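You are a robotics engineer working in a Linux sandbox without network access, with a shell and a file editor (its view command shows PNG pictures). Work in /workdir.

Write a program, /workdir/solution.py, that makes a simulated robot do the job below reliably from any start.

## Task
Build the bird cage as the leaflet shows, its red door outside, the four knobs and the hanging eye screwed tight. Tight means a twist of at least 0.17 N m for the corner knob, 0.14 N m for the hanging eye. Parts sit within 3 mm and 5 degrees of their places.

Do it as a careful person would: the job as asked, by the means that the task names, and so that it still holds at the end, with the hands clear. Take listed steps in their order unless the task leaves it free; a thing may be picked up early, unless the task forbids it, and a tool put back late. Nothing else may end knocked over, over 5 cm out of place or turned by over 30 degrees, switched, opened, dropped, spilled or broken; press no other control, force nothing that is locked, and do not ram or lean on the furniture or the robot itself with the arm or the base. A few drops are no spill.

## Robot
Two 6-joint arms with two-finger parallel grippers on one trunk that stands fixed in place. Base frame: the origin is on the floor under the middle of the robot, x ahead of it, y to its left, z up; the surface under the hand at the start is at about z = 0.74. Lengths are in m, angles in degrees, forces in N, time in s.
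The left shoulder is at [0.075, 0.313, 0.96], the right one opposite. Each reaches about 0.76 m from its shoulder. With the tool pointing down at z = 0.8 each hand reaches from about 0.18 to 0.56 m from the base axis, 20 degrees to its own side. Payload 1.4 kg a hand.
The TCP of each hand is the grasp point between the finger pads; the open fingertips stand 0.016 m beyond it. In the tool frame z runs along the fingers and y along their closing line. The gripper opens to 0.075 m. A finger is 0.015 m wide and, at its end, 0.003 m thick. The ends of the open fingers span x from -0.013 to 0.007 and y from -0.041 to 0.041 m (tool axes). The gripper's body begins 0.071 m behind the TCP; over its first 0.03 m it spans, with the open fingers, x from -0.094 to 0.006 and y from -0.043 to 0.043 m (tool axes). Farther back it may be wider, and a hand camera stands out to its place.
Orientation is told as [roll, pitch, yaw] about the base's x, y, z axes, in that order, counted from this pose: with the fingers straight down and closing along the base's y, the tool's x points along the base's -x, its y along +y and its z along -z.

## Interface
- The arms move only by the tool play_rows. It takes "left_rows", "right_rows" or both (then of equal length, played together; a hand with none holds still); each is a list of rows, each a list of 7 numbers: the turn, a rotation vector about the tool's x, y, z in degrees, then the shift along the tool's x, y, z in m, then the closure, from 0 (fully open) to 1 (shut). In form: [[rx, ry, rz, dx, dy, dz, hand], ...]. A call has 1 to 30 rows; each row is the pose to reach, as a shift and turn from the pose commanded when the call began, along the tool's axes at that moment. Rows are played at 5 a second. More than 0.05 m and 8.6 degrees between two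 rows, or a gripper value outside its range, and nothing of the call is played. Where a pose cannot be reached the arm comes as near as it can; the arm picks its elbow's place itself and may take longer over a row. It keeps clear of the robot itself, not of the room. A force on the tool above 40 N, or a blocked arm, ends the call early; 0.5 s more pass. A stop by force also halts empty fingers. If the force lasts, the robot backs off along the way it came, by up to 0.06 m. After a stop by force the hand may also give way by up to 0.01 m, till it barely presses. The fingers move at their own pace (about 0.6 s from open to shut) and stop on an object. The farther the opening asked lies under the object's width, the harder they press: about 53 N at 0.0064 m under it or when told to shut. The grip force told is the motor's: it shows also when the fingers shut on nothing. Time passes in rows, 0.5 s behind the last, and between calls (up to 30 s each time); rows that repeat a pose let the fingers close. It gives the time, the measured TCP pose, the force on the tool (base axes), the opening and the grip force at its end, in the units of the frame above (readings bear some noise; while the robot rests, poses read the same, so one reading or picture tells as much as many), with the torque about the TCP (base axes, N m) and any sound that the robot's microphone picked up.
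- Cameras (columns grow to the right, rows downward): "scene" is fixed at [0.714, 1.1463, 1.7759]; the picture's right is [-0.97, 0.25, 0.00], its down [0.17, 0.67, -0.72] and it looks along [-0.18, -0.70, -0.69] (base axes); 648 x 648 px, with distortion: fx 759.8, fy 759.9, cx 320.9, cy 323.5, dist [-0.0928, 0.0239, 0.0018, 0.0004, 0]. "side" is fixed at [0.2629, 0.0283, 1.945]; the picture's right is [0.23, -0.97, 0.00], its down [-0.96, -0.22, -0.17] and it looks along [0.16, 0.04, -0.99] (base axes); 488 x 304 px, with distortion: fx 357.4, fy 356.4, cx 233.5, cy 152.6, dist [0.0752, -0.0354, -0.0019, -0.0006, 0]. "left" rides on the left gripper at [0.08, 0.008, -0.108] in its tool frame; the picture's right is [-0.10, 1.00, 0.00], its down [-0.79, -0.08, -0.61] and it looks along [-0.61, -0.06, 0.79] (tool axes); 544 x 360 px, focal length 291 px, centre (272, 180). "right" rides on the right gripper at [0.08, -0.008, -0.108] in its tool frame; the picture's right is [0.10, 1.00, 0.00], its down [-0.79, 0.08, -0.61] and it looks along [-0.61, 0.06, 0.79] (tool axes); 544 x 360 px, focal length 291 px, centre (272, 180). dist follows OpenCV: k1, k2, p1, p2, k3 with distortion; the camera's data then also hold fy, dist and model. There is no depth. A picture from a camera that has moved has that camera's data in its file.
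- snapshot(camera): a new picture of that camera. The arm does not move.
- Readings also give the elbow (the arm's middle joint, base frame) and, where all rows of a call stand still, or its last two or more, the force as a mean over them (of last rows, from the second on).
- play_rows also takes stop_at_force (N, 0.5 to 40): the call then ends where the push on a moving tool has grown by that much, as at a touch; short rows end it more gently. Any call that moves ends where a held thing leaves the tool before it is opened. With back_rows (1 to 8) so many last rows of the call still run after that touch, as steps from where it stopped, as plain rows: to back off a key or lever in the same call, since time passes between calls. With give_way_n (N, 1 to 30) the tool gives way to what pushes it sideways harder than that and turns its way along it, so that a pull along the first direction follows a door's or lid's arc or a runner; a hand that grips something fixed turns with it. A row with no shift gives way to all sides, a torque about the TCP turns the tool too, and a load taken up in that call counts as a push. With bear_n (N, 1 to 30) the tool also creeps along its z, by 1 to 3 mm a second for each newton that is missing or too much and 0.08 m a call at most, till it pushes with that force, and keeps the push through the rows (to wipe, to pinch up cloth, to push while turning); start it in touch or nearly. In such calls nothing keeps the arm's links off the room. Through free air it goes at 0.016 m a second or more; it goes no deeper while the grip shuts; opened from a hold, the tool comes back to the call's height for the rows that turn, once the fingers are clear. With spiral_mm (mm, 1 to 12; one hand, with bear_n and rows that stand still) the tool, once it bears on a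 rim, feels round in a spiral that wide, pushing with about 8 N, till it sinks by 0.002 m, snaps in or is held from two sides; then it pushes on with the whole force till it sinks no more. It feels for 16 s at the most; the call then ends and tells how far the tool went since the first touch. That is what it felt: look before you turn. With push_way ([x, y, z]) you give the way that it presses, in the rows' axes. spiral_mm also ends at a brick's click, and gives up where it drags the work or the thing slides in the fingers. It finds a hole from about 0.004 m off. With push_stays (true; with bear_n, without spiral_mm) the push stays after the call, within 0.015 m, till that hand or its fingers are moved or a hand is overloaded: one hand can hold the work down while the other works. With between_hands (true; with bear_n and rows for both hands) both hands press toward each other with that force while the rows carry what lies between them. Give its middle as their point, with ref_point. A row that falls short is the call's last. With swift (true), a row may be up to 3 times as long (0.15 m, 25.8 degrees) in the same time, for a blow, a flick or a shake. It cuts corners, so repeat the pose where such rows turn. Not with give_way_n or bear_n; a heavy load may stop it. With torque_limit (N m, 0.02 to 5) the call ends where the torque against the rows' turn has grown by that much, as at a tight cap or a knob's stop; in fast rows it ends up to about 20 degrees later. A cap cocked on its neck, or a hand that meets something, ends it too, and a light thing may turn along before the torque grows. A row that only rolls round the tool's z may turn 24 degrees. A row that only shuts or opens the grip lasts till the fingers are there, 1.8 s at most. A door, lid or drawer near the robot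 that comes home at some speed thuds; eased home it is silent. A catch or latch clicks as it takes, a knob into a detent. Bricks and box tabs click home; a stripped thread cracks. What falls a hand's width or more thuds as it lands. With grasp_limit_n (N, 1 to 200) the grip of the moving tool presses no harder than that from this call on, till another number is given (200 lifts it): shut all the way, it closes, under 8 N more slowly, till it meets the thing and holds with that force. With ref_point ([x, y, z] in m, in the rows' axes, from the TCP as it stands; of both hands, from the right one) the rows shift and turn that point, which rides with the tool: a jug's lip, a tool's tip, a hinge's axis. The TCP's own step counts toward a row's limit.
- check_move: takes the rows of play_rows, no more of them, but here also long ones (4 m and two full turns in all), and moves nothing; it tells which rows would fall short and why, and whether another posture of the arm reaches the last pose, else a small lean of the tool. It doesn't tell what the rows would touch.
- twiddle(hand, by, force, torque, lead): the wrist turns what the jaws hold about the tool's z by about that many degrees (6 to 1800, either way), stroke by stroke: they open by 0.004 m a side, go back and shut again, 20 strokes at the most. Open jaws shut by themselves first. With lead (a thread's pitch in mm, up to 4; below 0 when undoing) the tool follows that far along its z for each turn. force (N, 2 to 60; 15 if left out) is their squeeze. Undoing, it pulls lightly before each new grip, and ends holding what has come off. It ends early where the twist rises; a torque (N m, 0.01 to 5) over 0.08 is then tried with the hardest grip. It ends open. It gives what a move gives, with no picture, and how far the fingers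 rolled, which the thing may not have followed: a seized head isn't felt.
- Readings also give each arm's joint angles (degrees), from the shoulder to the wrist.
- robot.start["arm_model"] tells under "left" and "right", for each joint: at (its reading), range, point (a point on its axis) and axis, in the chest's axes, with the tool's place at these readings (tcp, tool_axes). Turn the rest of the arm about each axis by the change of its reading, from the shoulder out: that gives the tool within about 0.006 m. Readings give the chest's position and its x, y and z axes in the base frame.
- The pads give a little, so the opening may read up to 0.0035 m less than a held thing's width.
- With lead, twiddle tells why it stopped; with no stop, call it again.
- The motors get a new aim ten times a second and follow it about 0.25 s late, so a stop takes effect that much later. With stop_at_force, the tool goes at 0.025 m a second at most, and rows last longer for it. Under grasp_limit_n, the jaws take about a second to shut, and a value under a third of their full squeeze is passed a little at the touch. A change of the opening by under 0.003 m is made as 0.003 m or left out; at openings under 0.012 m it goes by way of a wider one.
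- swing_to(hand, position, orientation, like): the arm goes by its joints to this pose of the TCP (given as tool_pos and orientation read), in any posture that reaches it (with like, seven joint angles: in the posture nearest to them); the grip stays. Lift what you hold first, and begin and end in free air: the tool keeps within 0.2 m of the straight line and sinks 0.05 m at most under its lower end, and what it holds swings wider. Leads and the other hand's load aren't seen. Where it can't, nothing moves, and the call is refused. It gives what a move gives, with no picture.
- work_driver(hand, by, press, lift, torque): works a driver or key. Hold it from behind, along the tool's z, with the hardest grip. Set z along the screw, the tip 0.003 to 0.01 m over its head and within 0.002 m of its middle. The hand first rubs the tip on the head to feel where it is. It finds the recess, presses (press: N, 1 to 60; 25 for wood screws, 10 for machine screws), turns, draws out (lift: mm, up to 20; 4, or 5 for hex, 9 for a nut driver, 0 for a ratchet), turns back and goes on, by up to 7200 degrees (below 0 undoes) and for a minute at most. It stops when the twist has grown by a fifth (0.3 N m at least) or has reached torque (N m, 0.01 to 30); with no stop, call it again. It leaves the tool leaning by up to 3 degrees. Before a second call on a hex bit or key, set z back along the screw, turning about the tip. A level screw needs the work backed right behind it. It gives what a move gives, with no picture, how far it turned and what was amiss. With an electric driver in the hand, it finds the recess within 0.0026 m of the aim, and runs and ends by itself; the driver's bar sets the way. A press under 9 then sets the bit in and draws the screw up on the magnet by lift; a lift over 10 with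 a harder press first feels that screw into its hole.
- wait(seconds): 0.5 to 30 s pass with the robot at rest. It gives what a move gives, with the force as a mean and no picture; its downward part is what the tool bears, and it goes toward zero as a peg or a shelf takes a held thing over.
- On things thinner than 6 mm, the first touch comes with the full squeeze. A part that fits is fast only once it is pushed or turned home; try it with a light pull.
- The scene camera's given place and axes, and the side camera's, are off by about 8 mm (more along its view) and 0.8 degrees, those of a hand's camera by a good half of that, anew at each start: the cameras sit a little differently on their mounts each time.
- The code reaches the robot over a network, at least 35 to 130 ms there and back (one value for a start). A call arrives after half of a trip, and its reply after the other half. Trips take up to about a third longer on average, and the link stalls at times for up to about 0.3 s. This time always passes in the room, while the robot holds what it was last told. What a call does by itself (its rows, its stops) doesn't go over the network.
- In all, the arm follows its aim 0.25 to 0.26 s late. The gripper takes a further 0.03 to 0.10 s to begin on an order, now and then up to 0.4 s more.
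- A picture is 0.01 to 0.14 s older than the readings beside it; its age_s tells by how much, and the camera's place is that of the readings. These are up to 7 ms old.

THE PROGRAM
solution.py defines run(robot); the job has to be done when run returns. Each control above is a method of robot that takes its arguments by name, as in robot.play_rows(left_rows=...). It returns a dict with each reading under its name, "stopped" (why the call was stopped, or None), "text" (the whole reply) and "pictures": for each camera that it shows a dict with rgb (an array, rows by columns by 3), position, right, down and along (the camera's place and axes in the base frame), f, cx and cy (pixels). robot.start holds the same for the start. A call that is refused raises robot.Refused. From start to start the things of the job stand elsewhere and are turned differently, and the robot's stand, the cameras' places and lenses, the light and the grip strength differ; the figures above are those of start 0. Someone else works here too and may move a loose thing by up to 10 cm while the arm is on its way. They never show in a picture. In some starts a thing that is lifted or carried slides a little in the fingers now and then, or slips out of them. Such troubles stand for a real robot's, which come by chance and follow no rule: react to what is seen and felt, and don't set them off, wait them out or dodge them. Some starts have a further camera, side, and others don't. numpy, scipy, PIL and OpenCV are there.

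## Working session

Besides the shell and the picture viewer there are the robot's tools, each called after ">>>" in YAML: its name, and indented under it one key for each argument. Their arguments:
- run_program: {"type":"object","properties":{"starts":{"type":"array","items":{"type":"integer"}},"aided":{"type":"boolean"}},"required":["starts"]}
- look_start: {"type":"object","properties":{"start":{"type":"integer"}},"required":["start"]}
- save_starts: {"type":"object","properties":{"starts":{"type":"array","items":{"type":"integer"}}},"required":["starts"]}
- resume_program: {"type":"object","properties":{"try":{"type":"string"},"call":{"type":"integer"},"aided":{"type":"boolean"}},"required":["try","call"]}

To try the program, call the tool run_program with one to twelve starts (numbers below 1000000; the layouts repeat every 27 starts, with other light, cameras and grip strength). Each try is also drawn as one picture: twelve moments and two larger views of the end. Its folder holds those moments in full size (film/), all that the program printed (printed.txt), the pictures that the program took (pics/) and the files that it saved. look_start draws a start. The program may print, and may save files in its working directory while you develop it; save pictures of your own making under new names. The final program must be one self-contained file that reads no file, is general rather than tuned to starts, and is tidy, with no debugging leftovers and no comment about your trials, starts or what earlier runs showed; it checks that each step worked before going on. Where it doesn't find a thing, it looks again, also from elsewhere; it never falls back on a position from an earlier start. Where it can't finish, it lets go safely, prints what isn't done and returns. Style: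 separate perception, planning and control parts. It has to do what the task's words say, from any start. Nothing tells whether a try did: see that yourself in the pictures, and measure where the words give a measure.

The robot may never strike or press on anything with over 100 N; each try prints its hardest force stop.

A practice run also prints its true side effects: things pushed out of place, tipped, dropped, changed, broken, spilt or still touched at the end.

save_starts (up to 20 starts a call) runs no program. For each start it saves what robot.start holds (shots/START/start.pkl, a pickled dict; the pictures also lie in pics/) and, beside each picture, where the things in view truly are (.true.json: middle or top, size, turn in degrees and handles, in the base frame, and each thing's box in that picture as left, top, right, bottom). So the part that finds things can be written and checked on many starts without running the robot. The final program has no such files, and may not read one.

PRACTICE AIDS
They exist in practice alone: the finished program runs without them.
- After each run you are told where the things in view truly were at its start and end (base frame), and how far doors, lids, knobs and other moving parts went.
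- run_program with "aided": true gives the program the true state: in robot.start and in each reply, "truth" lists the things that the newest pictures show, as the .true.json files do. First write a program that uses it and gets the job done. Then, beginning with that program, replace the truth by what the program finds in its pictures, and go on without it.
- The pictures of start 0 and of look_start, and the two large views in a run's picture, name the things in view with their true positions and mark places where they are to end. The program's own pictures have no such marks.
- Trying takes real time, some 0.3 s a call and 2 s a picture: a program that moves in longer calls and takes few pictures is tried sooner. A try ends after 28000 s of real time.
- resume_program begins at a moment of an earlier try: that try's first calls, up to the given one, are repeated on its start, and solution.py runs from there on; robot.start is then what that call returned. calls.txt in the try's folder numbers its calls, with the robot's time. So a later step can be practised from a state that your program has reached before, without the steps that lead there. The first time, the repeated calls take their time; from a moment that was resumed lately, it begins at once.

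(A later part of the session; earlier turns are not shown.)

```bash
cd /workdir; cat src/h_plan.py
```

```text
# ---------------------------------------------------------------------------- planning

SWEEP = np.array([0.45, 0.45, 0.35, 0.25, 0.2, 0.12])  # how far the hand goes per radian of each joint
MARGIN, STANDOFF, HEADROOM, FAR = 0.014, 0.05, 0.03, 0.05
NO_LOAD, BULKY = np.zeros((0, 4)), 100  # a load is a list of balls


class Trouble(Exception):
    """A step did not go as it should."""


class NoWay(Trouble):
    """No chain of holds takes a thing to its place."""


def other(hand):
    return HANDS[hand == "left"]


def travel(a, b):
    return np.linalg.norm((a - b) * SWEEP, axis=-1)


def carried(kind, T):
    """The balls that enclose a part at the pose T."""
    return np.column_stack([apply(T, kind.balls[:, :3]), kind.balls[:, 3]])


def backed(tool, distance):
    return tool @ pose(-distance * EZ)


def line(start, end, count):
    """Poses that go evenly from one to another."""
    return np.array([nudge(start, gap(end, start) * share) for share in np.linspace(0, 1, count)])


class Space:
    """The solids, and the balls of an arm, that something has to keep clear of."""

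    def __init__(self, placed, centres=np.zeros((0, 3)), radii=np.zeros(0)):
        self.placed, self.centres, self.radii, self.tried = placed, centres, radii, {}
        corners = np.array([apply(T, (s.lo + s.hi + CORNERS * (s.hi - s.lo)) / 2) for s, T in placed]).reshape(-1, 8, 3)
        self.lo, self.hi, self.into = corners.min(1), corners.max(1), [inv(T) for _, T in placed]

    def gaps(self, centres, radii, far=FAR):
        """For each row of balls the least gap, as far as it is under the given distance."""
        points, radii = centres.reshape(-1, 3), np.tile(radii, len(centres))
        least, reach = np.full(len(points), far), radii[:, None] + far
        lo, hi = points - reach, points + reach
        for i in np.flatnonzero(((self.lo < hi.max(0)) & (self.hi > lo.min(0))).all(1)):
            near = np.flatnonzero(((lo < self.hi[i]) & (hi > self.lo[i])).all(1))
            if len(near):
                least[near] = np.minimum(least[near], self.placed[i][0].distance(apply(self.into[i], points[near])) - radii[near])
        if len(self.centres):
            near = np.flatnonzero(((lo < self.centres.max(0) + 0.05) & (hi > self.centres.min(0) - 0.05)).all(1))
            least[near] = np.minimum(least[near], (cdist(points[near], self.centres) - self.radii).min(1) - radii[near])
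        return least.reshape(len(centres), -1).min(1)

    def clearance(self, arm, q, opening, load=NO_LOAD, far=FAR, own=True):
        """For rows of joint angles, how far an arm and its load are from the rest and from each other."""
        centres, radii = arm.body(q, opening, load)
        links, hand = np.flatnonzero(arm.link < 3), np.r_[len(arm.link) - 9, len(radii) - len(load):len(radii):5]
        apart = np.linalg.norm(centres[:, links, None] - centres[:, None, hand], axis=3) - radii[links, None] - radii[hand]
        return np.minimum(self.gaps(centres, radii, far), apart.min((1, 2)) if own else far)


# A place for a part, how far above and beside it the part is free, and the pose that it topples into from there.
Site = collections.namedtuple("Site", "pose lift kind aside rest", defaults=(0.0, None))


class Planner:
    """Finds free paths, and chains of holds that take a part from where it is to where it should be."""

    def __init__(self, world):
        self.world, self.rng, self.surveyed, self.reserved = world, np.random.default_rng(2), False, []

    def space(self, without=(), arm=None, poses=None):
        """All that is known but some things, and with one of the arms, as it stands or at given joint angles."""
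        holders = (self.world.room, self.world.tools.get(arm))
        placed = [(thing.kind.shape, thing.pose()) for thing in self.world.known()
                  if thing.line()[-1].parent in holders and not any(one in without for one in thing.line())]
        placed.append((STAND, np.eye(4)))
        if self.world.things["table"].known:
            placed.append((SURROUNDS, self.world.things["table"].pose()))
        if not self.surveyed:
            placed.append((UNSEEN, np.eye(4)))
        if arm is None:
            return Space(placed)
        tool = self.world.tools[arm]
        centres, radii = tool.arm.body(tool.joints() if poses is None else poses, tool.opening)
        return Space(placed, centres.reshape(-1, 3), np.tile(radii * 1.15, len(centres)))

    def load(self, hand):
        thing = self.world.held(hand)
        return carried(thing.kind, thing.local) if thing else NO_LOAD

    def effort(self, hand, q):
        """A cost that grows toward the joints' limits and is infinite beyond them."""
        room = joint_room(q - self.world.tools[hand].errors[0]) / DEG
        stretch = np.maximum(q[..., 1] - 25 * DEG, 0) / (50 * DEG)
        return np.where(room > 3, 1.5 * np.exp(-(np.maximum(room, 3) - 3) / 5) + stretch, np.inf)

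    def path(self, hand, goal):
        """Joint angles between which the arm can go straight to get to the goal, or None."""
        tool, space, load = self.world.tools[hand], self.space(arm=other(hand)), self.load(hand)
        ends = np.array([tool.joints(), goal])
        tight = space.clearance(tool.arm, ends, tool.opening, load)
        margin = wanted = MARGIN + (0.012 if len(load) > BULKY else 0)

        def free(a, b):
            q = np.linspace(a, b, int(travel(a, b) / 0.012) + 2)
            need = np.minimum(wanted, (tight - 0.002 + 0.2 * travel(q[:, None], ends)).min(1))
            return all((space.clearance(tool.arm, q[k::4], tool.opening, load, wanted + MM) >= need[k::4]).all()
                       for k in (2, 0, 1, 3) if k < len(q))

        if free(*ends):
            return ends
        for count, wanted in ((60, margin), (250, margin), (250, 0.7 * margin), (700, 0.5 * margin)):
            nodes = np.vstack([ends, self.waypoints(hand, ends, count)])
            fine = np.concatenate([space.clearance(tool.arm, part, tool.opening, load) for part in np.array_split(nodes, 12)])
            nodes = nodes[(fine > np.minimum(wanted, tight.max())) | (np.arange(len(nodes)) < 2)]
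            costs, sound = travel(nodes[:, None], nodes) + 0.03, set()
            for _ in range(count * 2):
                way = shortest(costs, 0, 1)
                if way is None:
                    break
                legs = sorted(zip(way, way[1:]), key=lambda leg: min(leg) > 1)
                bad = next((leg for leg in legs if leg not in sound and not (free(*nodes[list(leg)]) and not sound.add(leg))), None)
                if bad is None:
                    return nodes[way]
                costs[bad] = costs[bad[::-1]] = np.inf
        return None

    def waypoints(self, hand, ends, count):
        """Joint angles to try a path through: above and round its ends, and scattered between them."""
        arm = self.world.tools[hand].arm
        steps = [(0, 0, z) for z in (0.03, 0.06, 0.1, 0.15, 0.2)] + [(-0.05, 0, 0.02), (0, 0.06, 0.02), (0, -0.06, 0.02)]
        near = [shifted(T, step) for T in arm.forward(ends) for step in steps]
        near += [backed(T, distance) for T in arm.forward(ends) for distance in (0.04, 0.09)]
        between = ends[0] + (ends[1] - ends[0]) * self.rng.choice((0, 0.2, 0.4, 0.6, 0.8, 1), (count, 1))
        between += self.rng.uniform(0.1, 1, (count, 1)) * (self.rng.normal(size=(count, 6)) * (15, 12, 14, 16, 14, 18)
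                                                           + (0, -16, 2, -14, 0, 0)) * DEG
        nodes = np.vstack([arm.inverse(np.array(near)), between])
        return nodes[np.isfinite(self.effort(hand, nodes))]

    def site(self, thing, T, least=0.03, aside=0.0):
        """A site at the pose T, with the lift that frees the part from what stands round it."""
        balls, lifts = carried(thing.kind, T), np.arange(least, 0.24, 0.01)
        gaps = self.space([thing]).gaps(balls[:, :3] + aside + lifts[:, None, None] * EZ, balls[:, 3], 0.018)
        return Site(T, lifts[np.argmax(gaps - (0.02 if len(balls) > BULKY else 0.12) * lifts)], "seat", aside)

    def reach(self, hand, grasps, sites):
        """The cost of each grasp at each site, as far as the joints and the table allow it."""
        arm = self.world.tools[hand].arm
        tools = np.array([site.pose for site in sites]) @ np.array([grasp.tool for grasp in grasps])[:, None]
        lifts = np.broadcast_to([site.lift for site in sites], tools.shape[:2])
        balls = np.vstack([arm.balls[arm.link == 6], arm.finger[:2]])
        lowest = (tools[..., 2, :3] @ balls[:, :3].T - balls[:, 3]).min(-1) + tools[..., 2, 3]
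        cost = np.where(lowest > TABLE_Z, 0.0, np.inf)
        for back, up in ((0, 0), (0, 1), (STANDOFF, 0)):
            open_ = np.isfinite(cost)
            poses = backed(tools[open_], back)
            poses[:, 2, 3] += up * lifts[open_]
            cost[open_] = np.maximum(cost[open_], self.effort(hand, arm.inverse(poses)))
        return cost

    def access(self, space, hold, site):
        """A cost for the tightness of going to a grasp at a site and lifting from it; infinite where it touches."""
        arm, grasp = self.world.tools[hold.hand].arm, hold.grasp
        tool = site.pose @ grasp.tool
        key = hold.hand, grasp.opening, site.lift, tuple(np.rint(tool[:3] * ((40, 40, 40, 700),)).ravel())
        if key not in space.tried:
            near = space.clearance(arm, arm.inverse(line(tool, backed(tool, STANDOFF), 4)), grasp.opening, far=0.015).min()
            if near > 0.002 and site.lift:
                q = arm.inverse(line(tool, shifted(tool, site.lift * EZ), int(site.lift / 0.025) + 2)[1:])
                near = min(near, space.clearance(arm, q, grasp.width, far=0.015).min())
            space.tried[key] = 1.5 * math.exp(-(near - 0.002) / 0.004) if near > 0.002 else math.inf
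        return space.tried[key]

    def passing(self, space, giver, taker, site):
        """Whether one hand can take a part from the other at a site."""
        for mover, still in ((taker, giver), (giver, taker)):
            arm = self.world.tools[still.hand].arm
            centres, radii = arm.body(arm.inverse(site.pose @ still.grasp.tool), still.grasp.width)
            if self.access(Space(space.placed, centres[0], radii * 1.1 + 0.002), mover, site) == math.inf:
                return False
        return True

    def choices(self, grasps, sites):
        """All holds that reach one of the sites, with their costs there."""
        holds, costs = [], []
        for hand in HANDS:
            cost = self.reach(hand, grasps, sites) + np.array([grasp.cost for grasp in grasps])[:, None]
            chosen = np.flatnonzero(np.isfinite(cost).any(1))
            holds += [Hold(hand, grasps[i]) for i in chosen]
            costs.append(cost[chosen])
        return holds, np.vstack(costs)

    def table(self, holds, sites):
        """The cost of each hold at each site."""
        cost = np.empty((len(holds), len(sites)))
        for hand in {hold.hand for hold in holds} if sites else ():
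            rows = [i for i, hold in enumerate(holds) if hold.hand == hand]
            cost[rows] = self.reach(hand, [holds[i].grasp for i in rows], sites)
        return cost

    def route(self, thing, goals, liking=0.0, rough=False):
        """The legs of the cheapest way for a thing to one of the goal sites, each a hold and the site it leads to; or None."""
        space, start, held = self.space([thing]), self.site(thing, thing.pose()), isinstance(thing.parent, Tool)
        access = functools.cache(lambda hold, k: self.access(space, hold, goals[k] if k >= 0 else start) if k >= 0 or not held else 0)
        firsts, first_costs = ([self.world.hold(thing)], np.zeros((1, 1))) if held else self.choices(
            self.rough_grasps(thing) if rough else thing.kind.grasps, [start])
        totals, best = first_costs + self.table(firsts, goals) + liking, (math.inf, None)
        for i, k in zip(*np.unravel_index(np.argsort(totals, axis=None), totals.shape)):
            if totals[i, k] >= best[0] - 0.2 or len(space.tried) > 4000:
                break
            if access(firsts[i], -1) < math.inf and totals[i, k] + access(firsts[i], -1) + access(firsts[i], k) < best[0]:
                best = totals[i, k] + access(firsts[i], -1) + access(firsts[i], k), [(firsts[i], goals[k])]
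        if best[0] > 6 and not rough:
            entries = self.usable(firsts, first_costs, lambda hold, k: access(hold, -1))
            best = min(best, self.relay(thing, space, entries, goals, liking, access), key=lambda option: option[0])
        log("route", thing.name, round(best[0], 1), show(best[1]))
        return best[1]

    def usable(self, holds, costs, access):
        """A varied choice of the holds that are free at a site, with their costs."""
        found, tries = {}, collections.Counter()
        order = np.argsort(costs + self.rng.uniform(0, 2.5, costs.shape), axis=None)
        for i, k in zip(*np.unravel_index(order[:np.isfinite(costs).sum()], costs.shape)):
            hold = holds[i]
            if hold not in found and tries[hold.hand] < 500:
                tries[hold.hand] += 1
                if access(hold, k) < math.inf:
                    found[hold] = costs[i, k] + access(hold, k)
                    tries[hold.hand] += 9
        return found

    def relay(self, thing, space, entries, goals, liking, access):
        """The cost and the legs of the cheapest chain of holds from an entry to a goal, changing on the table or between the hands."""
        if not entries:
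            return math.inf, None
        kind, rests = thing.kind, self.resting_sites(thing, thing.kind.stands)
        airs, drops = self.air_sites(thing, space) if kind.radius < 0.15 else [], [self.leaning(thing, site) for site in rests]
        lasts, last_costs = self.choices(kind.grasps, goals)
        holds = [*entries, *self.usable(lasts, last_costs + liking, access)]
        for sites in [[site for site in rests if abs(site.pose[2, 2] - rest[2, 2]) < 0.1][:20] for rest in kind.stands] + [airs[::40]]:
            spare = self.choices(kind.grasps, sites)[0] if sites else []
            holds += [spare[i] for i in self.rng.permutation(len(spare))[:100]]
        holds = list(dict.fromkeys(holds))
        at_drop, at_rest, in_air, at_goal = (self.table(holds, sites) for sites in (drops, rests, airs, goals))
        n, own = len(holds), np.array([hold.grasp.cost for hold in holds])
        costs = np.full((n + 2, n + 2), np.inf)
        costs[n, :n] = [entries.get(hold, np.inf) + 0.01 for hold in holds]
        free = functools.cache(lambda i, k, letting_go: self.access(space, holds[i], (drops if letting_go else rests)[k]) < 1.2)
        by_table = soft_least(at_drop, at_rest) + 3
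        by_air = soft_least(in_air, in_air) + self.hands_apart(holds) + (9 if kind.radius < 0.035 else 3.5)
        at_goal += liking + 0.01
        checked = set()
        for _ in range(1500):
            costs[:n, :n], costs[:n, n + 1] = np.minimum(by_table, by_air) + own, at_goal.min(1)
            way, legs = shortest(costs, n, n + 1), []
            if way is None:
                break
            last, k = way[-2], at_goal[way[-2]].argmin()
            if (last, k) not in checked:
                for k in np.argsort(at_goal[last])[:8]:
                    at_goal[last, k] += access(holds[last], k) if (last, k) not in checked and at_goal[last, k] < math.inf else 0
                    checked.add((last, k))
                continue
            for i, j in zip(way[1:-2], way[2:-1]):
                links, both, sites = ((by_table, at_drop[i] + at_rest[j], drops) if by_table[i, j] < by_air[i, j]
                                      else (by_air, in_air[i] + in_air[j], airs))
                site = next((sites[m] for m in np.argsort(both)[:min(6, np.isfinite(both).sum())] if (
                    free(i, m, True) and free(j, m, False) if sites is drops else self.passing(space, holds[i], holds[j], sites[m]))), None)
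                if site is None:
                    links[i, j] = np.inf
                    links[i] += 0.1
                    links[:, j] += 0.1
                    break
                legs.append((holds[i], site))
            else:
                return costs[way[:-1], way[1:]].sum(), legs + [(holds[last], goals[k])]
        return math.inf, None

    def carriage(self, thing, goals):
        """A hold for each hand, and the poses through which the two carry a heavy thing level to one of the goals."""
        space, start, kind, options = self.space([thing]), thing.pose(), thing.kind, []
        for goal, lift in itertools.product(goals, (0.035, 0.055, 0.09, 0.13)):
            way = np.array([start, *line(shifted(start, lift * EZ), shifted(goal, lift * EZ), 9), goal])
            gaps = space.gaps(np.array([apply(T, kind.balls[:, :3]) for T in way[1:-1]]), kind.balls[:, 3])
            if gaps.min() < 0.004 or any(option[2][-1] is goal and option[3] > MARGIN for option in options):
                continue
            for (a, left, centres), (b, right, others) in itertools.product(*(self.bearers(hand, thing, way) for hand in HANDS)):
                one, two = left.grasp.centre[:2], right.grasp.centre[:2]
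                if np.linalg.norm(one - two) > 0.1 and min(cdist(*pair).min() for pair in zip(centres, others)) > 0.12:
                    cost = a + b + 15 * np.linalg.norm(one + two) + 10 * lift + 8 * math.exp(-gaps.min() / 0.006)
                    options.append((cost, (left, right), [start, way[1], way[-2], goal], gaps.min()))
        if not options:
            raise NoWay(f"the hands cannot carry the {thing.name} to its place")
        log("carriage", *min(options, key=lambda option: option[0])[::3])
        return min(options, key=lambda option: option[0])[1:3]

    def bearers(self, hand, thing, way):
        """A few holds for each rod with which a hand can follow the base's way; each with its cost and the arm's balls on the way."""
        arm, space, found, tries = self.world.tools[hand].arm, self.space([thing]), [], collections.Counter()
        ends = [(Space(space.placed + [(thing.kind.shape, T)]), Site(T, 0.0, "table")) for T in (way[0], way[-1])]
        costs = self.reach(hand, thing.kind.grasps, [Site(T, 0.0, "air") for T in way]).max(1)
        for i in np.argsort(costs + self.rng.uniform(0, 0.5, len(costs)))[:np.isfinite(costs).sum()]:
            hold = Hold(hand, thing.kind.grasps[i])
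            rod = tuple(hold.grasp.centre[:2])
            tries[rod] += 1
            if tries[rod] < 60:
                q, cost = arm.inverse(way @ hold.grasp.tool), costs[i] + sum(self.access(near, hold, site) for near, site in ends)
                if cost < math.inf and space.clearance(arm, q, hold.grasp.opening).min() > 0.01:
                    found.append((cost, hold, arm.body(q, hold.grasp.opening)[0][:, :len(arm.balls)]))
                    tries[rod] += 12
        return found

    def rough_poses(self, points, size, count=60000):
        """Poses of a tool, at all slants that an arm can reach, with its fingers low round some points."""
        arm, limits = self.world.tools["left"].arm, np.array([1.25, math.pi, math.pi, size / 2, size / 2])
        pitch, yaw, roll, *offset = self.rng.uniform(-limits, limits, (count, 5)).T
        tools = np.tile(np.eye(4), (count, 1, 1))
        tools[:, :3, :3] = turns(2, yaw) @ turns(1, pitch) @ TOOL_DOWN @ turns(2, roll)
        tools[:, :3, 3] = points.mean(0) + np.column_stack([*offset, 0 * yaw]) - 0.006 * tools[:, :3, 2]
        tools = tools[np.abs(tools[:, 2, 1]) < 0.4]
        fingers = arm.fingers(min(2 * size + 0.01, FULL_OPENING))
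        for balls, floor in ((fingers, points[:, 2].min()), (arm.balls[arm.link == 6], TABLE_Z)):
            tools[:, 2, 3] = np.maximum(tools[:, 2, 3], floor + 0.003 - (tools[:, 2, :3] @ balls[:, :3].T - balls[:, 3]).min(1))
        efforts = [self.effort(hand, tool.arm.inverse(tools)) for hand, tool in self.world.tools.items()]
        return tools[np.isfinite(efforts).any(0) & (tools[:, 2, 3] < points[:, 2].max() + 0.008)]

    def rough_grasps(self, thing):
        """Grasps that take a thing as it lies, across whatever comes between the pads."""
        kind, arm, found = thing.kind, self.world.tools["left"].arm, []
        points = apply(thing.pose(), kind.points)
        for tool in np.vstack([self.rough_poses(points, kind.radius) for _ in range(4)])[:6000]:
            x, y, z = apply(inv(tool), points).T
            swept = (x < 0.006) & (x > 0.88 * z - 0.0175) & (z < 0.014)
            bitten, slope = y[swept & (z < 0.010)], abs(tool[2, 1])
            if len(bitten) > 0.15 * len(points) and np.ptp(y[swept]) - 0.002 < np.ptp(bitten) < FULL_OPENING - 0.009:
                tool, width = inv(thing.pose()) @ tool @ pose((bitten.max() + bitten.min()) / 2 * EY), np.ptp(bitten)
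                hold = pinch(apply(tool, 0.006 * EZ) / MM, tool[:3, 1], width / MM, force=30, flat=None)
                grasp = Grasp(tool, hold, width + 0.018, 4 * slope + 60 * abs(x.mean()) + 20 * width + 2 * (1 - len(bitten) / len(points)))
                fingers = arm.fingers(grasp.opening)
                if (kind.shape.distance(apply(tool, fingers[:, :3])) > fingers[:, 3] + 0.002).all():
                    found.append(grasp)
        return found or kind.grasps

    def hands_apart(self, holds):
        """For each pair of holds a cost for the nearness of the hands; infinite for the same hand or where they meet."""
        arm = self.world.tools["left"].arm
        shapes = [np.vstack([arm.balls[arm.link == 6], arm.fingers(hold.grasp.opening)[::2]]) for hold in holds]
        centres = np.array([apply(hold.grasp.tool, balls[:, :3]) for hold, balls in zip(holds, shapes)])
        radii, left = shapes[0][:, 3], np.array([hold.hand == "left" for hold in holds])
        cost = np.full((len(holds), len(holds)), np.inf)
        for i in np.flatnonzero(left) if not left.all() else ():
            gaps = (cdist(centres[~left].reshape(-1, 3), centres[i]) - radii).min(1).reshape(-1, len(radii)) - radii
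            cost[i, ~left] = cost[~left, i] = np.where(gaps.min(1) > 0.005, 3 * np.exp(-gaps.min(1) / 0.008), np.inf)
        return cost

    def resting_sites(self, thing, rests, count=400):
        """Free places on the table where the thing can be set down in one of some resting poses."""
        kind, table = thing.kind, self.world.things["table"]
        if not rests:
            return []
        space = Space(self.space([thing, table]).placed + (self.reserved if kind is not KINDS["base"] else []))
        places = self.rng.uniform((0.28, -0.55, -math.pi), (0.64, 0.65, math.pi), (4000, 3))
        poses = np.array([flat_pose(*place) @ rests[self.rng.integers(len(rests))] for place in places])
        balls = kind.balls[self.rng.permutation(len(kind.balls))[:60]]
        centres = balls[:, :3] @ poses[:, :3, :3].transpose(0, 2, 1) + poses[:, None, :3, 3]
        inside = (np.abs(apply(inv(table.pose()), centres)) < table.kind.shape.hi - 0.025)[..., :2].all((1, 2))
        centres[..., 2] = np.maximum(centres[..., 2], TABLE_Z + 0.012)
        poses = poses[inside][space.gaps(centres[inside], balls[:, 3] * 0, 0.031) > 0.03][:count]
        if len(kind.balls) > len(balls) and len(poses):
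            poses = poses[space.gaps(np.array([apply(T, kind.balls[:, :3]) for T in poses]), kind.balls[:, 3], 0.016) > 0.015]
        return [Site(T, 0.04, "table") for T in poses]

    def leaning(self, thing, site):
        """For a round part that is to stand at a site, a site where it is let go on its rim and topples upright."""
        if not thing.kind.swings or tilt_of(site.pose) > 0.1:
            return site
        way, lean = rot_z(self.rng.uniform(0, 2 * math.pi)) @ EX, self.rng.choice((0, 12, 20, 20, 26)) * DEG
        rim = site.pose[:3, 3] + thing.kind.shape.half[0, 0] * way
        return site._replace(pose=turned(site.pose, rot(lean * np.cross(EZ, way)), rim), rest=site.pose)

    def in_reach(self, thing, T):
        """Whether a hand gets at a thing at the pose T when the cage stands in its place."""
        site, space = Site(T, 0.04, "table"), Space(self.space([thing, self.world.things["base"]]).placed + self.reserved)
        holds, costs = self.choices(thing.kind.grasps, [site])
        order = np.argsort(costs[:, 0] + self.rng.uniform(0, 2.5, len(holds)))
        return any(self.access(space, holds[i], site) < 1.1 for i in order[:500])

    def air_sites(self, thing, space, count=700):
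        """Free places in the air, between the arms, for a handover."""
        kind, sites = thing.kind, []
        upright = Rotation.from_rotvec(self.rng.normal(size=(count // 2, 3)) * 0.3) * Rotation.from_euler(
            "z", self.rng.uniform(0, 2 * math.pi, count // 2))
        for R in np.concatenate([upright.as_matrix(), Rotation.random(count, self.rng).as_matrix()]):
            middle = self.rng.uniform((0.33, -0.12, 0.88), (0.55, 0.12, 1.15))
            if space.gaps(middle[None, None], np.array([kind.radius]))[0] > 0.03:
                sites.append(Site(pose(middle - R @ kind.middle, R), 0.0, "air"))
        return sites

    def strokes(self, thing, T):
        """The best hold for screwing a part that sits at the pose T, the turn about its axis to begin at, and the turn to make."""
        space, options, step = self.space([thing]), [], 10 * DEG
        sites = [Site(T @ pose(R=rot_z(-k * step)), 0.0, "seat") for k in range(36)]
        grasps = [grasp for grasp in thing.kind.grasps if grasp.hold is thing.kind.pinches[0] and grasp.tool[2, 2] < -0.2
                  and grasp.tool[:3, 1] @ grasp.across > 0 and grasp.opening == grasp.width + grasp.hold[5][0]]
        for hand in HANDS:
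            arm = self.world.tools[hand].arm
            for grasp, costs in zip(grasps, self.reach(hand, grasps, sites)):
                near = np.flatnonzero(costs < 2)
                if len(near):
                    gaps = space.clearance(arm, arm.inverse(np.array([sites[k].pose @ grasp.tool for k in near])), grasp.opening)
                    costs[near] += np.where(gaps > 0.002, np.exp(-gaps / 0.002), np.inf)
                for first, count in itertools.product(range(36), thing.kind.swings):
                    worst = costs[(first + np.arange(count // 10 + 1)) % 36].max()
                    if worst < 2:
                        options.append((worst + 200 / count + grasp.tool[2, 2], Hold(hand, grasp), -first * step, count * DEG))
        if not options:
            raise Trouble(f"no hand can turn the {thing.name}")
        return min(options, key=lambda option: option[0])[1:]

    def views(self, hand, target, distances, space, count=1500, wanted=80):
        """Joint angles, the nearest first, at which a hand's camera has a free sight of a point."""
        tool, mount = self.world.tools[hand], self.world.cameras[hand].local
        heading, dip, roll, distance = self.rng.uniform((-2.6, 0.15, -1.0, distances[0]), (2.6, 1.5, 1.0, distances[1]), (count, 4)).T
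        R = turns(2, heading - math.pi / 2) @ turns(0, -math.pi / 2 - dip) @ turns(2, roll)
        cameras = np.tile(np.eye(4), (count, 1, 1))
        cameras[:, :3, :3], cameras[:, :3, 3] = R @ rot_x(-15 * DEG), target - R[:, :, 2] * distance[:, None]
        q = tool.arm.inverse(cameras @ inv(mount))
        cost = self.effort(hand, q) * 0.3 + np.nan_to_num(travel(q, tool.joints()))
        order, free = np.argsort(cost)[:np.isfinite(cost).sum()], []
        for first in range(0, len(order), 100):
            part = order[first:first + 100]
            free += list(part[space.clearance(tool.arm, q[part], tool.opening, self.load(hand)) > 0.02])
            if len(free) > wanted:
                break
        return q[free], cameras[free]


def soft_least(first, second):
    """For each pair of a row from one table and a row from another, about the least sum of their costs in one column."""
    odds = np.exp(-3 * first).astype(np.float32) @ np.exp(-3 * second).astype(np.float32).T
    with np.errstate(divide="ignore"):
        return np.maximum(-np.log(odds).astype(float) / 3 + 1, 0)


def shortest(costs, start, end):
    """The nodes on the cheapest way through a table of costs, or None."""
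    distances, before = csgraph.dijkstra(np.where(np.isfinite(costs), costs, 0), indices=start, return_predecessors=True)
    way = [end]
    while np.isfinite(distances[end]) and way[0] != start:
        way.insert(0, before[way[0]])
    return way if np.isfinite(distances[end]) else None
```

```bash
cd /workdir; cat src/f_world.py
```

```text
# ---------------------------------------------------------------------------- perception: the model of the room

STATE_SIZE = 240
ON_TABLE = spread((1, 1, 0.15), (0.05, 0.05, 1))
SUPPORTED, PLAIN = 0.16, 0.33  # shares of a thing's edges that a picture has to show


class Belief:
    """One Gaussian over the errors of all that is estimated: arms, cameras and things."""

    def __init__(self):
        self.cov, self.owners, self.used = np.zeros((STATE_SIZE, STATE_SIZE)), [], 0

    def add(self, owner, covariance):
        span = slice(self.used, self.used + len(covariance))
        self.cov[span, span], self.used = covariance, span.stop
        self.owners.append(owner)
        return span

    def renew(self, span, slopes, noise):
        """Makes a span of the errors a linear function of the present errors, plus noise."""
        rows = slopes @ self.cov
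        self.cov[span], self.cov[:, span] = rows, rows.T
        self.cov[span, span] = rows @ slopes.T + noise

    def save(self):
        """The present estimates, to go back to."""
        holders = self.owners + [owner.arm for owner in self.owners if isinstance(owner, Tool)]
        return self.cov.copy(), [(holder, dict(vars(holder))) for holder in holders]

    def restore(self, saved):
        self.cov = saved[0].copy()
        for holder, values in saved[1]:
            vars(holder).update(values)

    def learn(self, slopes, sharpness, pull):
        """Takes in a measurement of slopes @ errors, given by its information matrix and vector."""
        cross = self.cov @ slopes.T
        gain = np.linalg.inv(np.eye(len(pull)) + sharpness @ slopes @ cross)
        change = cross @ gain @ pull
        self.cov -= cross @ gain @ sharpness @ cross.T
        self.cov = (self.cov + self.cov.T) / 2
        for owner in self.owners:
            owner.correct(change[owner.span])


class Room:
    """The base frame."""

    def pose(self):
        return np.eye(4)

    def slopes(self):
        """How the pose shifts and turns with the belief's errors."""
        return np.zeros((6, STATE_SIZE))

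    def seen_from(self, other):
        """The pose in another frame, and its slopes there."""
        T, F = self.pose(), other.pose()
        return inv(F) @ T, twice(F[:3, :3].T) @ (self.slopes() - lever(T[:3, 3] - F[:3, 3]) @ other.slopes())


class Frame(Room):
    """A frame that rides on a parent, at a pose that is estimated."""

    def __init__(self, belief, parent, local, covariance):
        self.belief, self.parent, self.local = belief, parent, local
        self.span = belief.add(self, covariance)

    def pose(self):
        return self.parent.pose() @ self.local

    def slopes(self):
        R = self.parent.pose()[:3, :3]
        slopes = lever(R @ self.local[:3, 3]) @ self.parent.slopes()
        slopes[:, self.span] += twice(R)
        return slopes

    def correct(self, change):
        self.local = nudge(self.local, change)

    def reset(self, parent, local, covariance):
        self.parent, self.local = parent, local
        self.belief.renew(self.span, np.zeros((6, STATE_SIZE)), covariance)

    def attach(self, parent):
        self.local, slopes = self.seen_from(parent)
        self.parent = parent
        self.belief.renew(self.span, slopes, 0)

    def loosen(self, covariance, about=(0, 0, 0)):
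        """Allows for an unseen move about one of its own points, given along the parent's axes."""
        carry = lever(-self.local[:3, :3] @ about)
        self.belief.cov[self.span, self.span] += carry @ covariance @ carry.T


class Tool(Room):
    """An arm's true tool frame: its joints are off by offsets, drift, sag and backlash, its foot by a pose."""

    DRIFT = np.array([0.05, 0.04, 0.04, 0.05, 0.06, 0.06]) * DEG

    def __init__(self, belief, hand):
        self.belief, self.arm, self.hand = belief, Kinematics(hand), hand
        self.arm.foot = nudge(self.arm.foot, np.array([0, 0, 0, 0.1, -0.9, 0]) * DEG)
        self.errors = np.array([np.zeros(6), np.zeros(6), (0, 0.05, 0.1, 0.35, 1.7, 0), (-0.15, -0.02, 0, 0, -0.05, -0.02)]) * DEG
        sizes = np.concatenate([np.array([0.7, 0.7, 0.7, 3.5, 1.5, 2.7]) * DEG, self.DRIFT,
                                np.array([0, 0.04, 0.1, 0.3, 0.5, 0.3, 0.05, 0.02, 0.02, 0.02, 0.04, 0.03]) * DEG,
                                np.full(3, 0.006), np.array([0.3, 0.5, 0.05]) * DEG])
        root = np.diag(sizes)
        working = self.arm.inverse(pose((0.4, 0.25 * self.arm.side, 0.85), TOOL_DOWN))
        root[24:27, :6] = -self.arm.jacobian(working)[:3] * sizes[:6]
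        self.span = belief.add(self, root @ root.T)
        self.reading, self.lash, self.opening, self.cache = working, np.zeros(6), FULL_OPENING, None

    def read(self, reading, opening, way=()):
        """Takes in new readings of the joints, which got there by the given way."""
        steps = np.diff(np.vstack([self.reading, *way, reading]), axis=0)
        for step in steps[:-1] if len(way) else steps:
            self.lash = np.clip(self.lash + step / (0.3 * DEG), -1, 1)
        kept = math.exp(-np.linalg.norm(steps, axis=1).sum() / (15 * DEG))
        drift = slice(self.span.start + 6, self.span.start + 12)
        self.belief.renew(drift, kept * np.eye(STATE_SIZE)[drift], (1 - kept ** 2) * np.diag(self.DRIFT ** 2))
        self.errors[1] *= kept
        self.reading, self.opening, self.cache = reading, opening, None

    def strain(self, size, lasting=0.0):
        """Allows for the links' bending under a new load or a touch, and for offsets that have been learnt amiss."""
        errors = slice(self.span.start, self.span.start + 12)
        self.belief.cov[errors, errors] += np.diag(np.outer((lasting, size), (0.5, 0.3, 0.3, 0.6, 1, 1)).ravel() ** 2)

    def state(self):
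        if self.cache is None:
            weight = self.arm.weight(self.reading + self.errors[0])
            factors = np.array([np.ones(6), np.ones(6), weight, self.lash])
            q = self.reading + (factors * self.errors).sum(0)
            T, slopes = self.arm.forward(q), np.zeros((6, STATE_SIZE))
            slopes[:, self.span] = np.hstack([np.tile(self.arm.jacobian(q), 4) * factors.ravel(),
                                              lever(T[:3, 3] - self.arm.foot[:3, 3])])
            self.cache = q, T, slopes
        return self.cache

    def joints(self):
        return self.state()[0]

    def pose(self):
        return self.state()[1]

    def slopes(self):
        return self.state()[2]

    def readings_at(self, q, lash=0.0):
        """What the joints read when they truly stand at q."""
        return q - self.errors[0] - self.errors[1] - self.errors[2] * self.arm.weight(q) - self.errors[3] * lash

    def correct(self, change):
        self.errors = self.errors + change[:24].reshape(4, 6)
        self.arm.foot, self.cache = nudge(self.arm.foot, change[24:]), None


class Thing(Frame):
    """A part of the kit or of the furniture."""

    def __init__(self, belief, parent, name):
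        super().__init__(belief, parent, np.eye(4), ON_TABLE)
        self.name, self.kind = name, KINDS[name.split()[0]]
        self.known, self.grasp, self.misses = False, None, 0

    def middle(self):
        return apply(self.pose(), self.kind.middle)

    def line(self):
        """The thing and those that carry it."""
        return [self] + (self.parent.line() if isinstance(self.parent, Thing) else [])


class World:
    """What is known of the arms, the cameras and the things, and how pictures improve on it."""

    COUNTS = {"cup": 2, "perch": 2, "post": 4, "short": 2, "knob": 4}

    def __init__(self):
        self.belief, self.room, self.rng = Belief(), Room(), np.random.default_rng(1)
        self.tools = {hand: Tool(self.belief, hand) for hand in HANDS}
        self.cameras = {hand: Frame(self.belief, tool, tool.arm.mount, spread((3, 3, 4.5), 0.3)) for hand, tool in self.tools.items()}
        names = [f"{kind} {k + 1}" if kind in self.COUNTS else kind for kind in KINDS for k in range(self.COUNTS.get(kind, 1))]
        self.things = {name: Thing(self.belief, self.room, name) for name in names}
        # A hand's camera always sees what that hand holds from the same side, and so always with the same error.
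        self.guises = {hand: Frame(self.belief, self.room, np.eye(4), ON_TABLE) for hand in HANDS}

    def known(self):
        return [thing for thing in self.things.values() if all(one.known for one in thing.line())]

    def family(self, thing):
        """A thing and the parts that are fitted to it."""
        return [thing] + [one for one in self.things.values() if one.known and thing in one.line()[1:]]

    def assembly(self, thing):
        """What a thing looks like with the parts that are fitted to it."""
        family, shape = self.family(thing), Shape()
        for one in family:
            shape.include(one.kind.shape, inv(thing.pose()) @ one.pose())
        return Kind(shape) if len(family) > 1 else thing.kind

    def all(self, kind):
        return [thing for thing in self.things.values() if thing.kind is KINDS[kind]]

    def held(self, hand):
        return next((thing for thing in self.known() if thing.parent is self.tools[hand]), None)

    def hold(self, thing):
        """The hold that a hand has on a thing, as it now sits in the fingers."""
        return Hold(thing.parent.hand, Grasp(inv(thing.local), thing.grasp.hold, thing.grasp.opening, 0.0))

    def take(self, name, data):
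        """Makes a picture of a camera's data, with the robot blanked out."""
        picture = Picture(data)
        if name not in self.cameras:
            self.cameras[name] = Frame(self.belief, self.room, picture.given, spread(9, 0.7))
        picture.name, picture.camera, picture.place = name, self.cameras[name], self.cameras[name].pose()
        self.blank_out(picture, {hand: tool.joints() for hand, tool in self.tools.items()})
        return picture

    def blank_out(self, picture, joints):
        for hand, tool in self.tools.items():
            centres, radii = tool.arm.body(joints[hand], tool.opening)
            slopes = tool.seen_from(picture.camera)[1][:3]
            doubt = 1.5 * math.sqrt(np.linalg.eigvalsh(slopes @ self.belief.cov @ slopes.T)[-1])
            first = len(tool.arm.balls) if hand == picture.name else 0
            picture.hide(apply(inv(picture.place), centres[0, first:]), 1.2 * radii[first:] + doubt + 0.5 * MM)
        if picture.name in HANDS:
            picture.sight[PALM_ROW:] = 0

    def imagine(self, hand, q, camera):
        """An empty picture, as a hand would take it at the joint angles q."""
        picture = Picture(dict(rgb=np.zeros((360, 544, 3), np.uint8), f=291, cx=272, cy=180, position=camera[:3, 3],
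                               right=camera[:3, 0], down=camera[:3, 1], along=camera[:3, 2]))
        picture.name, picture.camera, picture.place = hand, self.cameras[hand], camera
        self.blank_out(picture, {name: q if name == hand else tool.joints() for name, tool in self.tools.items()})
        return picture

    def plainness(self, picture, points):
        """How well a picture shows points: 1 from near, less from afar, 0 if hidden."""
        into = inv(picture.place)
        points = apply(into, points)
        pixels, distance = picture.project(points), np.linalg.norm(points, axis=1)
        shown = picture.shows(pixels, points[:, 2]) & (np.abs(pixels - picture.centre) < picture.centre - 15).all(1)
        tracer = Tracer(picture, [(thing.kind.shape, into @ thing.pose()) for thing in self.known()])
        shown[shown] = tracer.cast(pixels[shown])[1] > points[shown, 2] - 0.02
        return shown * np.clip((0.6 - distance) / 0.3, 0, 1)

    def foresee(self, hand, q, camera, thing, group):
        """How far off, across its way down, a thing would be known to be after a hand's view of it and a group."""
        picture = self.imagine(hand, q, camera)
        things = self.known()
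        placed = [(one.kind.shape, inv(camera) @ one.pose()) for one in things]
        marks = Marks(picture, placed, [i for i, one in enumerate(things) if one is thing or one in group])
        marks.offsets, marks.fits = np.zeros((len(marks.pixel), 1)), 0.6 * marks.due(slice(None))[:, None] ** 2
        T, error = inv(camera) @ thing.pose(), np.zeros((6, 6))
        for rows in map(np.flatnonzero, (marks.body == things.index(thing), marks.body != things.index(thing))):
            weak = np.linalg.inv(spread(10, 5))
            seen = marks.settle(rows, marks.slopes(rows, T[:3, 3]), np.zeros(6), weak, np.zeros(6), (0.8,)).sharpness if len(rows) else 0
            error += np.linalg.inv(seen + weak) + self.floor(picture, T)
        turn = twice(camera[:3, :3])
        return self.doubt(thing, group[0], np.linalg.inv(turn @ error @ turn.T))

    def doubt(self, thing, target, gained=0):
        """How far a thing's lower corners may be off, across their way down to a target, with some more information."""
        slopes = twice(target.pose()[:3, :3]) @ thing.seen_from(target)[1]
        after = np.linalg.inv(np.linalg.inv(slopes @ self.belief.cov @ slopes.T + spread(0.1, 0.05)) + gained)
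        ends = [lever(thing.pose()[:3, :3] @ (corner * (1, 1, 0)))[:2] for corner in (thing.kind.shape.lo, thing.kind.shape.hi)]
        return math.sqrt(np.mean([np.trace(end @ after @ end.T) for end in ends]))

    def sight_fingers(self, hand, data):
        """Learns from the outline of a hand's open fingers how its camera sits on it."""
        picture, tool = Picture(data), self.tools[hand]
        T, slopes = tool.seen_from(self.cameras[hand])
        guess, evidence = fit_body(lambda U: FingerMarks(picture, U, tool.opening), T, slopes @ self.belief.cov @ slopes.T,
                                   36, self.rng)
        if evidence.support > 0.45:
            self.take_in(T, slopes, guess, evidence, spread(0.15, 0.15))
        return evidence.support

    def take_in(self, T, slopes, guess, evidence, floor):
        """Takes in the evidence of edges that were sought round a guess, trusting it less where it surprises."""
        expected = slopes @ self.belief.cov @ slopes.T
        pull = evidence.pull - evidence.sharpness @ gap(T, guess)
        move = expected @ np.linalg.solve(np.eye(6) + evidence.sharpness @ (expected + floor), pull)
        surprise = move @ np.linalg.solve(expected + 1e-12 * np.eye(6), move)
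        soften = np.linalg.inv(np.eye(6) + evidence.sharpness @ (floor + max(surprise / 16 - 1, 0) * expected))
        self.belief.learn(slopes, soften @ evidence.sharpness, soften @ pull)

    def apparent(self, picture, thing):
        """The frame in which a thing appears to a picture's camera."""
        return self.guises[picture.name] if thing.parent is self.tools.get(picture.name) else thing

    def placed(self, picture, things):
        into = inv(picture.camera.pose())
        return [(thing.kind.shape, into @ self.apparent(picture, thing).pose()) for thing in things]

    def blur(self, marks, rows, slopes, origin):
        """By how many pixels marks may be off."""
        rates = marks.slopes(rows, origin)
        return math.sqrt(np.mean(rates @ (slopes @ self.belief.cov @ slopes.T) * rates) * 6)

    def observe(self, picture, only=None):
        """Fits the known things to a picture; gives the support that each thing in view finds there."""
        things, supports, leaders = self.known(), {}, set()
        frames = [self.apparent(picture, thing) for thing in things]
        pending = [i for i, thing in enumerate(things) if only is None or thing in only]
        while pending:
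            placed = self.placed(picture, things)
            marks = Marks(picture, placed, pending)
            rows = {i: np.flatnonzero(marks.body == i) for i in pending}
            pending = [i for i in pending if len(rows[i]) >= 10]
            blurs = {i: self.blur(marks, rows[i], frames[i].seen_from(picture.camera)[1], placed[i][1][:3, 3]) for i in pending}
            done = sorted((i for i in pending if blurs[i] < 1.6), key=lambda i: -len(rows[i]))
            if done:
                marks.search(4, 3)
                for i in done:
                    supports[things[i]] = self.refine(marks, rows[i], frames[i], placed[i][1])
            elif pending:
                lead = min(pending, key=lambda i: blurs[i] / len(rows[i]) ** 2)
                into = twice(inv(picture.camera.pose())[:3, :3] @ things[lead].pose()[:3, :3])
                group = [i for i in pending if i == lead or lead not in leaders and self.blur(
                    marks, rows[i], into @ frames[i].seen_from(frames[lead])[1], placed[i][1][:3, 3]) < min(3, blurs[lead] / 2)]
                support = self.lock(picture, frames[lead], placed, lead, group, blurs[lead])
                leaders.add(lead)
                if len(group) == 1:
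                    supports[things[lead]], done = support, [lead]
            pending = [i for i in pending if i not in done]
        picture.place = picture.camera.pose()
        return supports

    def retry(self, picture, things, widen):
        """Fits things to a picture anew with more room for error, and keeps the outcome if they then fit much better."""
        before, saved = sum(picture.supports.get(thing, 0) for thing in things), self.belief.save()
        widen()
        supports = self.observe(picture, things)
        log("   retry", len(things), things[0].name, round(before, 2), round(sum(supports.values()), 2))
        if sum(supports.values()) > 1.2 * before + 0.08:
            picture.supports |= supports
        else:
            self.belief.restore(saved)
            picture.place = picture.camera.pose()

    def floor(self, picture, T):
        """The part of a fit's error that more edges do not lessen."""
        distance, ray = max(np.linalg.norm(T[:3, 3]), 0.1), np.append(T[:3, 3], np.zeros(3))
        return spread(0.05 + 0.12 * distance / picture.f / MM, 0.05) + 0.002 ** 2 * np.outer(ray, ray)

    def refine(self, marks, rows, thing, guess):
        T, slopes = thing.seen_from(marks.picture.camera)
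        mean, precision = gap(T, guess), np.linalg.inv(slopes @ self.belief.cov @ slopes.T + self.floor(marks.picture, T))
        evidence = marks.settle(rows, marks.slopes(rows, guess[:3, 3]), mean, precision, mean, (2, 1.4, 1, 0.8, 0.8))
        if evidence.support > SUPPORTED:
            self.take_in(T, slopes, guess, evidence, self.floor(marks.picture, T))
        return evidence.support

    def lock(self, picture, thing, placed, lead, group, blur):
        """Seeks a thing whose place is in doubt, together with those that are well known relative to it."""
        T, slopes = thing.seen_from(picture.camera)

        def make_marks(U):
            carry = U @ inv(T)
            return Marks(picture, [(shape, carry @ V if i in group else V) for i, (shape, V) in enumerate(placed)], group)

        floor = self.floor(picture, T) * (1 if len(group) == 1 else 9)
        guess, evidence = fit_body(make_marks, T, slopes @ self.belief.cov @ slopes.T + floor, min(3.5 * blur, 60), self.rng)
        if evidence and evidence.support > SUPPORTED:
            self.take_in(T, slopes, guess, evidence, floor)
        return evidence.support if evidence else 0.0

    def grip(self, thing, hold):
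        """Notes that a hand has shut on a thing, which the pads have then squared and centred."""
        tool, grasp = self.tools[hold.hand], hold.grasp
        thing.attach(tool)
        thing.grasp = grasp
        tool.strain(0.2 * DEG)
        thing.loosen(spread((0.7, 2, 0.7), (3, 1.5, 3)), grasp.centre)
        guise, axes = self.guises[hold.hand], twice(thing.local[:3, :3].T @ self.cameras[hold.hand].local[:3, :3])
        guise.reset(thing, np.eye(4), 0)
        guise.loosen(axes @ spread((0.15, 0.2, 1.5), (0.8, 0.8, 0.15)) @ axes.T, grasp.centre)
        if grasp.flat is None:
            thing.loosen(spread(2, (4, 4, 12)), grasp.centre)
            return
        centre, across = apply(thing.local, grasp.centre), thing.local[:3, :3] @ grasp.across
        slopes = np.zeros((3, STATE_SIZE))
        slopes[:, thing.span] = np.vstack([lever(centre - thing.local[:3, 3])[1], lever(across)[[0, 2]] * (0, 0, 0, 1, 1, 1)])
        sharpness = np.diag(np.array([0.4 * MM, *[(1 if grasp.flat else 3) * DEG] * 2]) ** -2)
        self.belief.learn(slopes, sharpness, -sharpness @ (centre[1], across[0], across[2]))

    def expect(self, thing, parent, local, covariance):
        """Takes in that a thing must be near a pose in another frame."""
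        T, slopes = thing.seen_from(parent)
        sharpness = np.linalg.inv(covariance)
        self.belief.learn(slopes, sharpness, sharpness @ gap(local, T))
```

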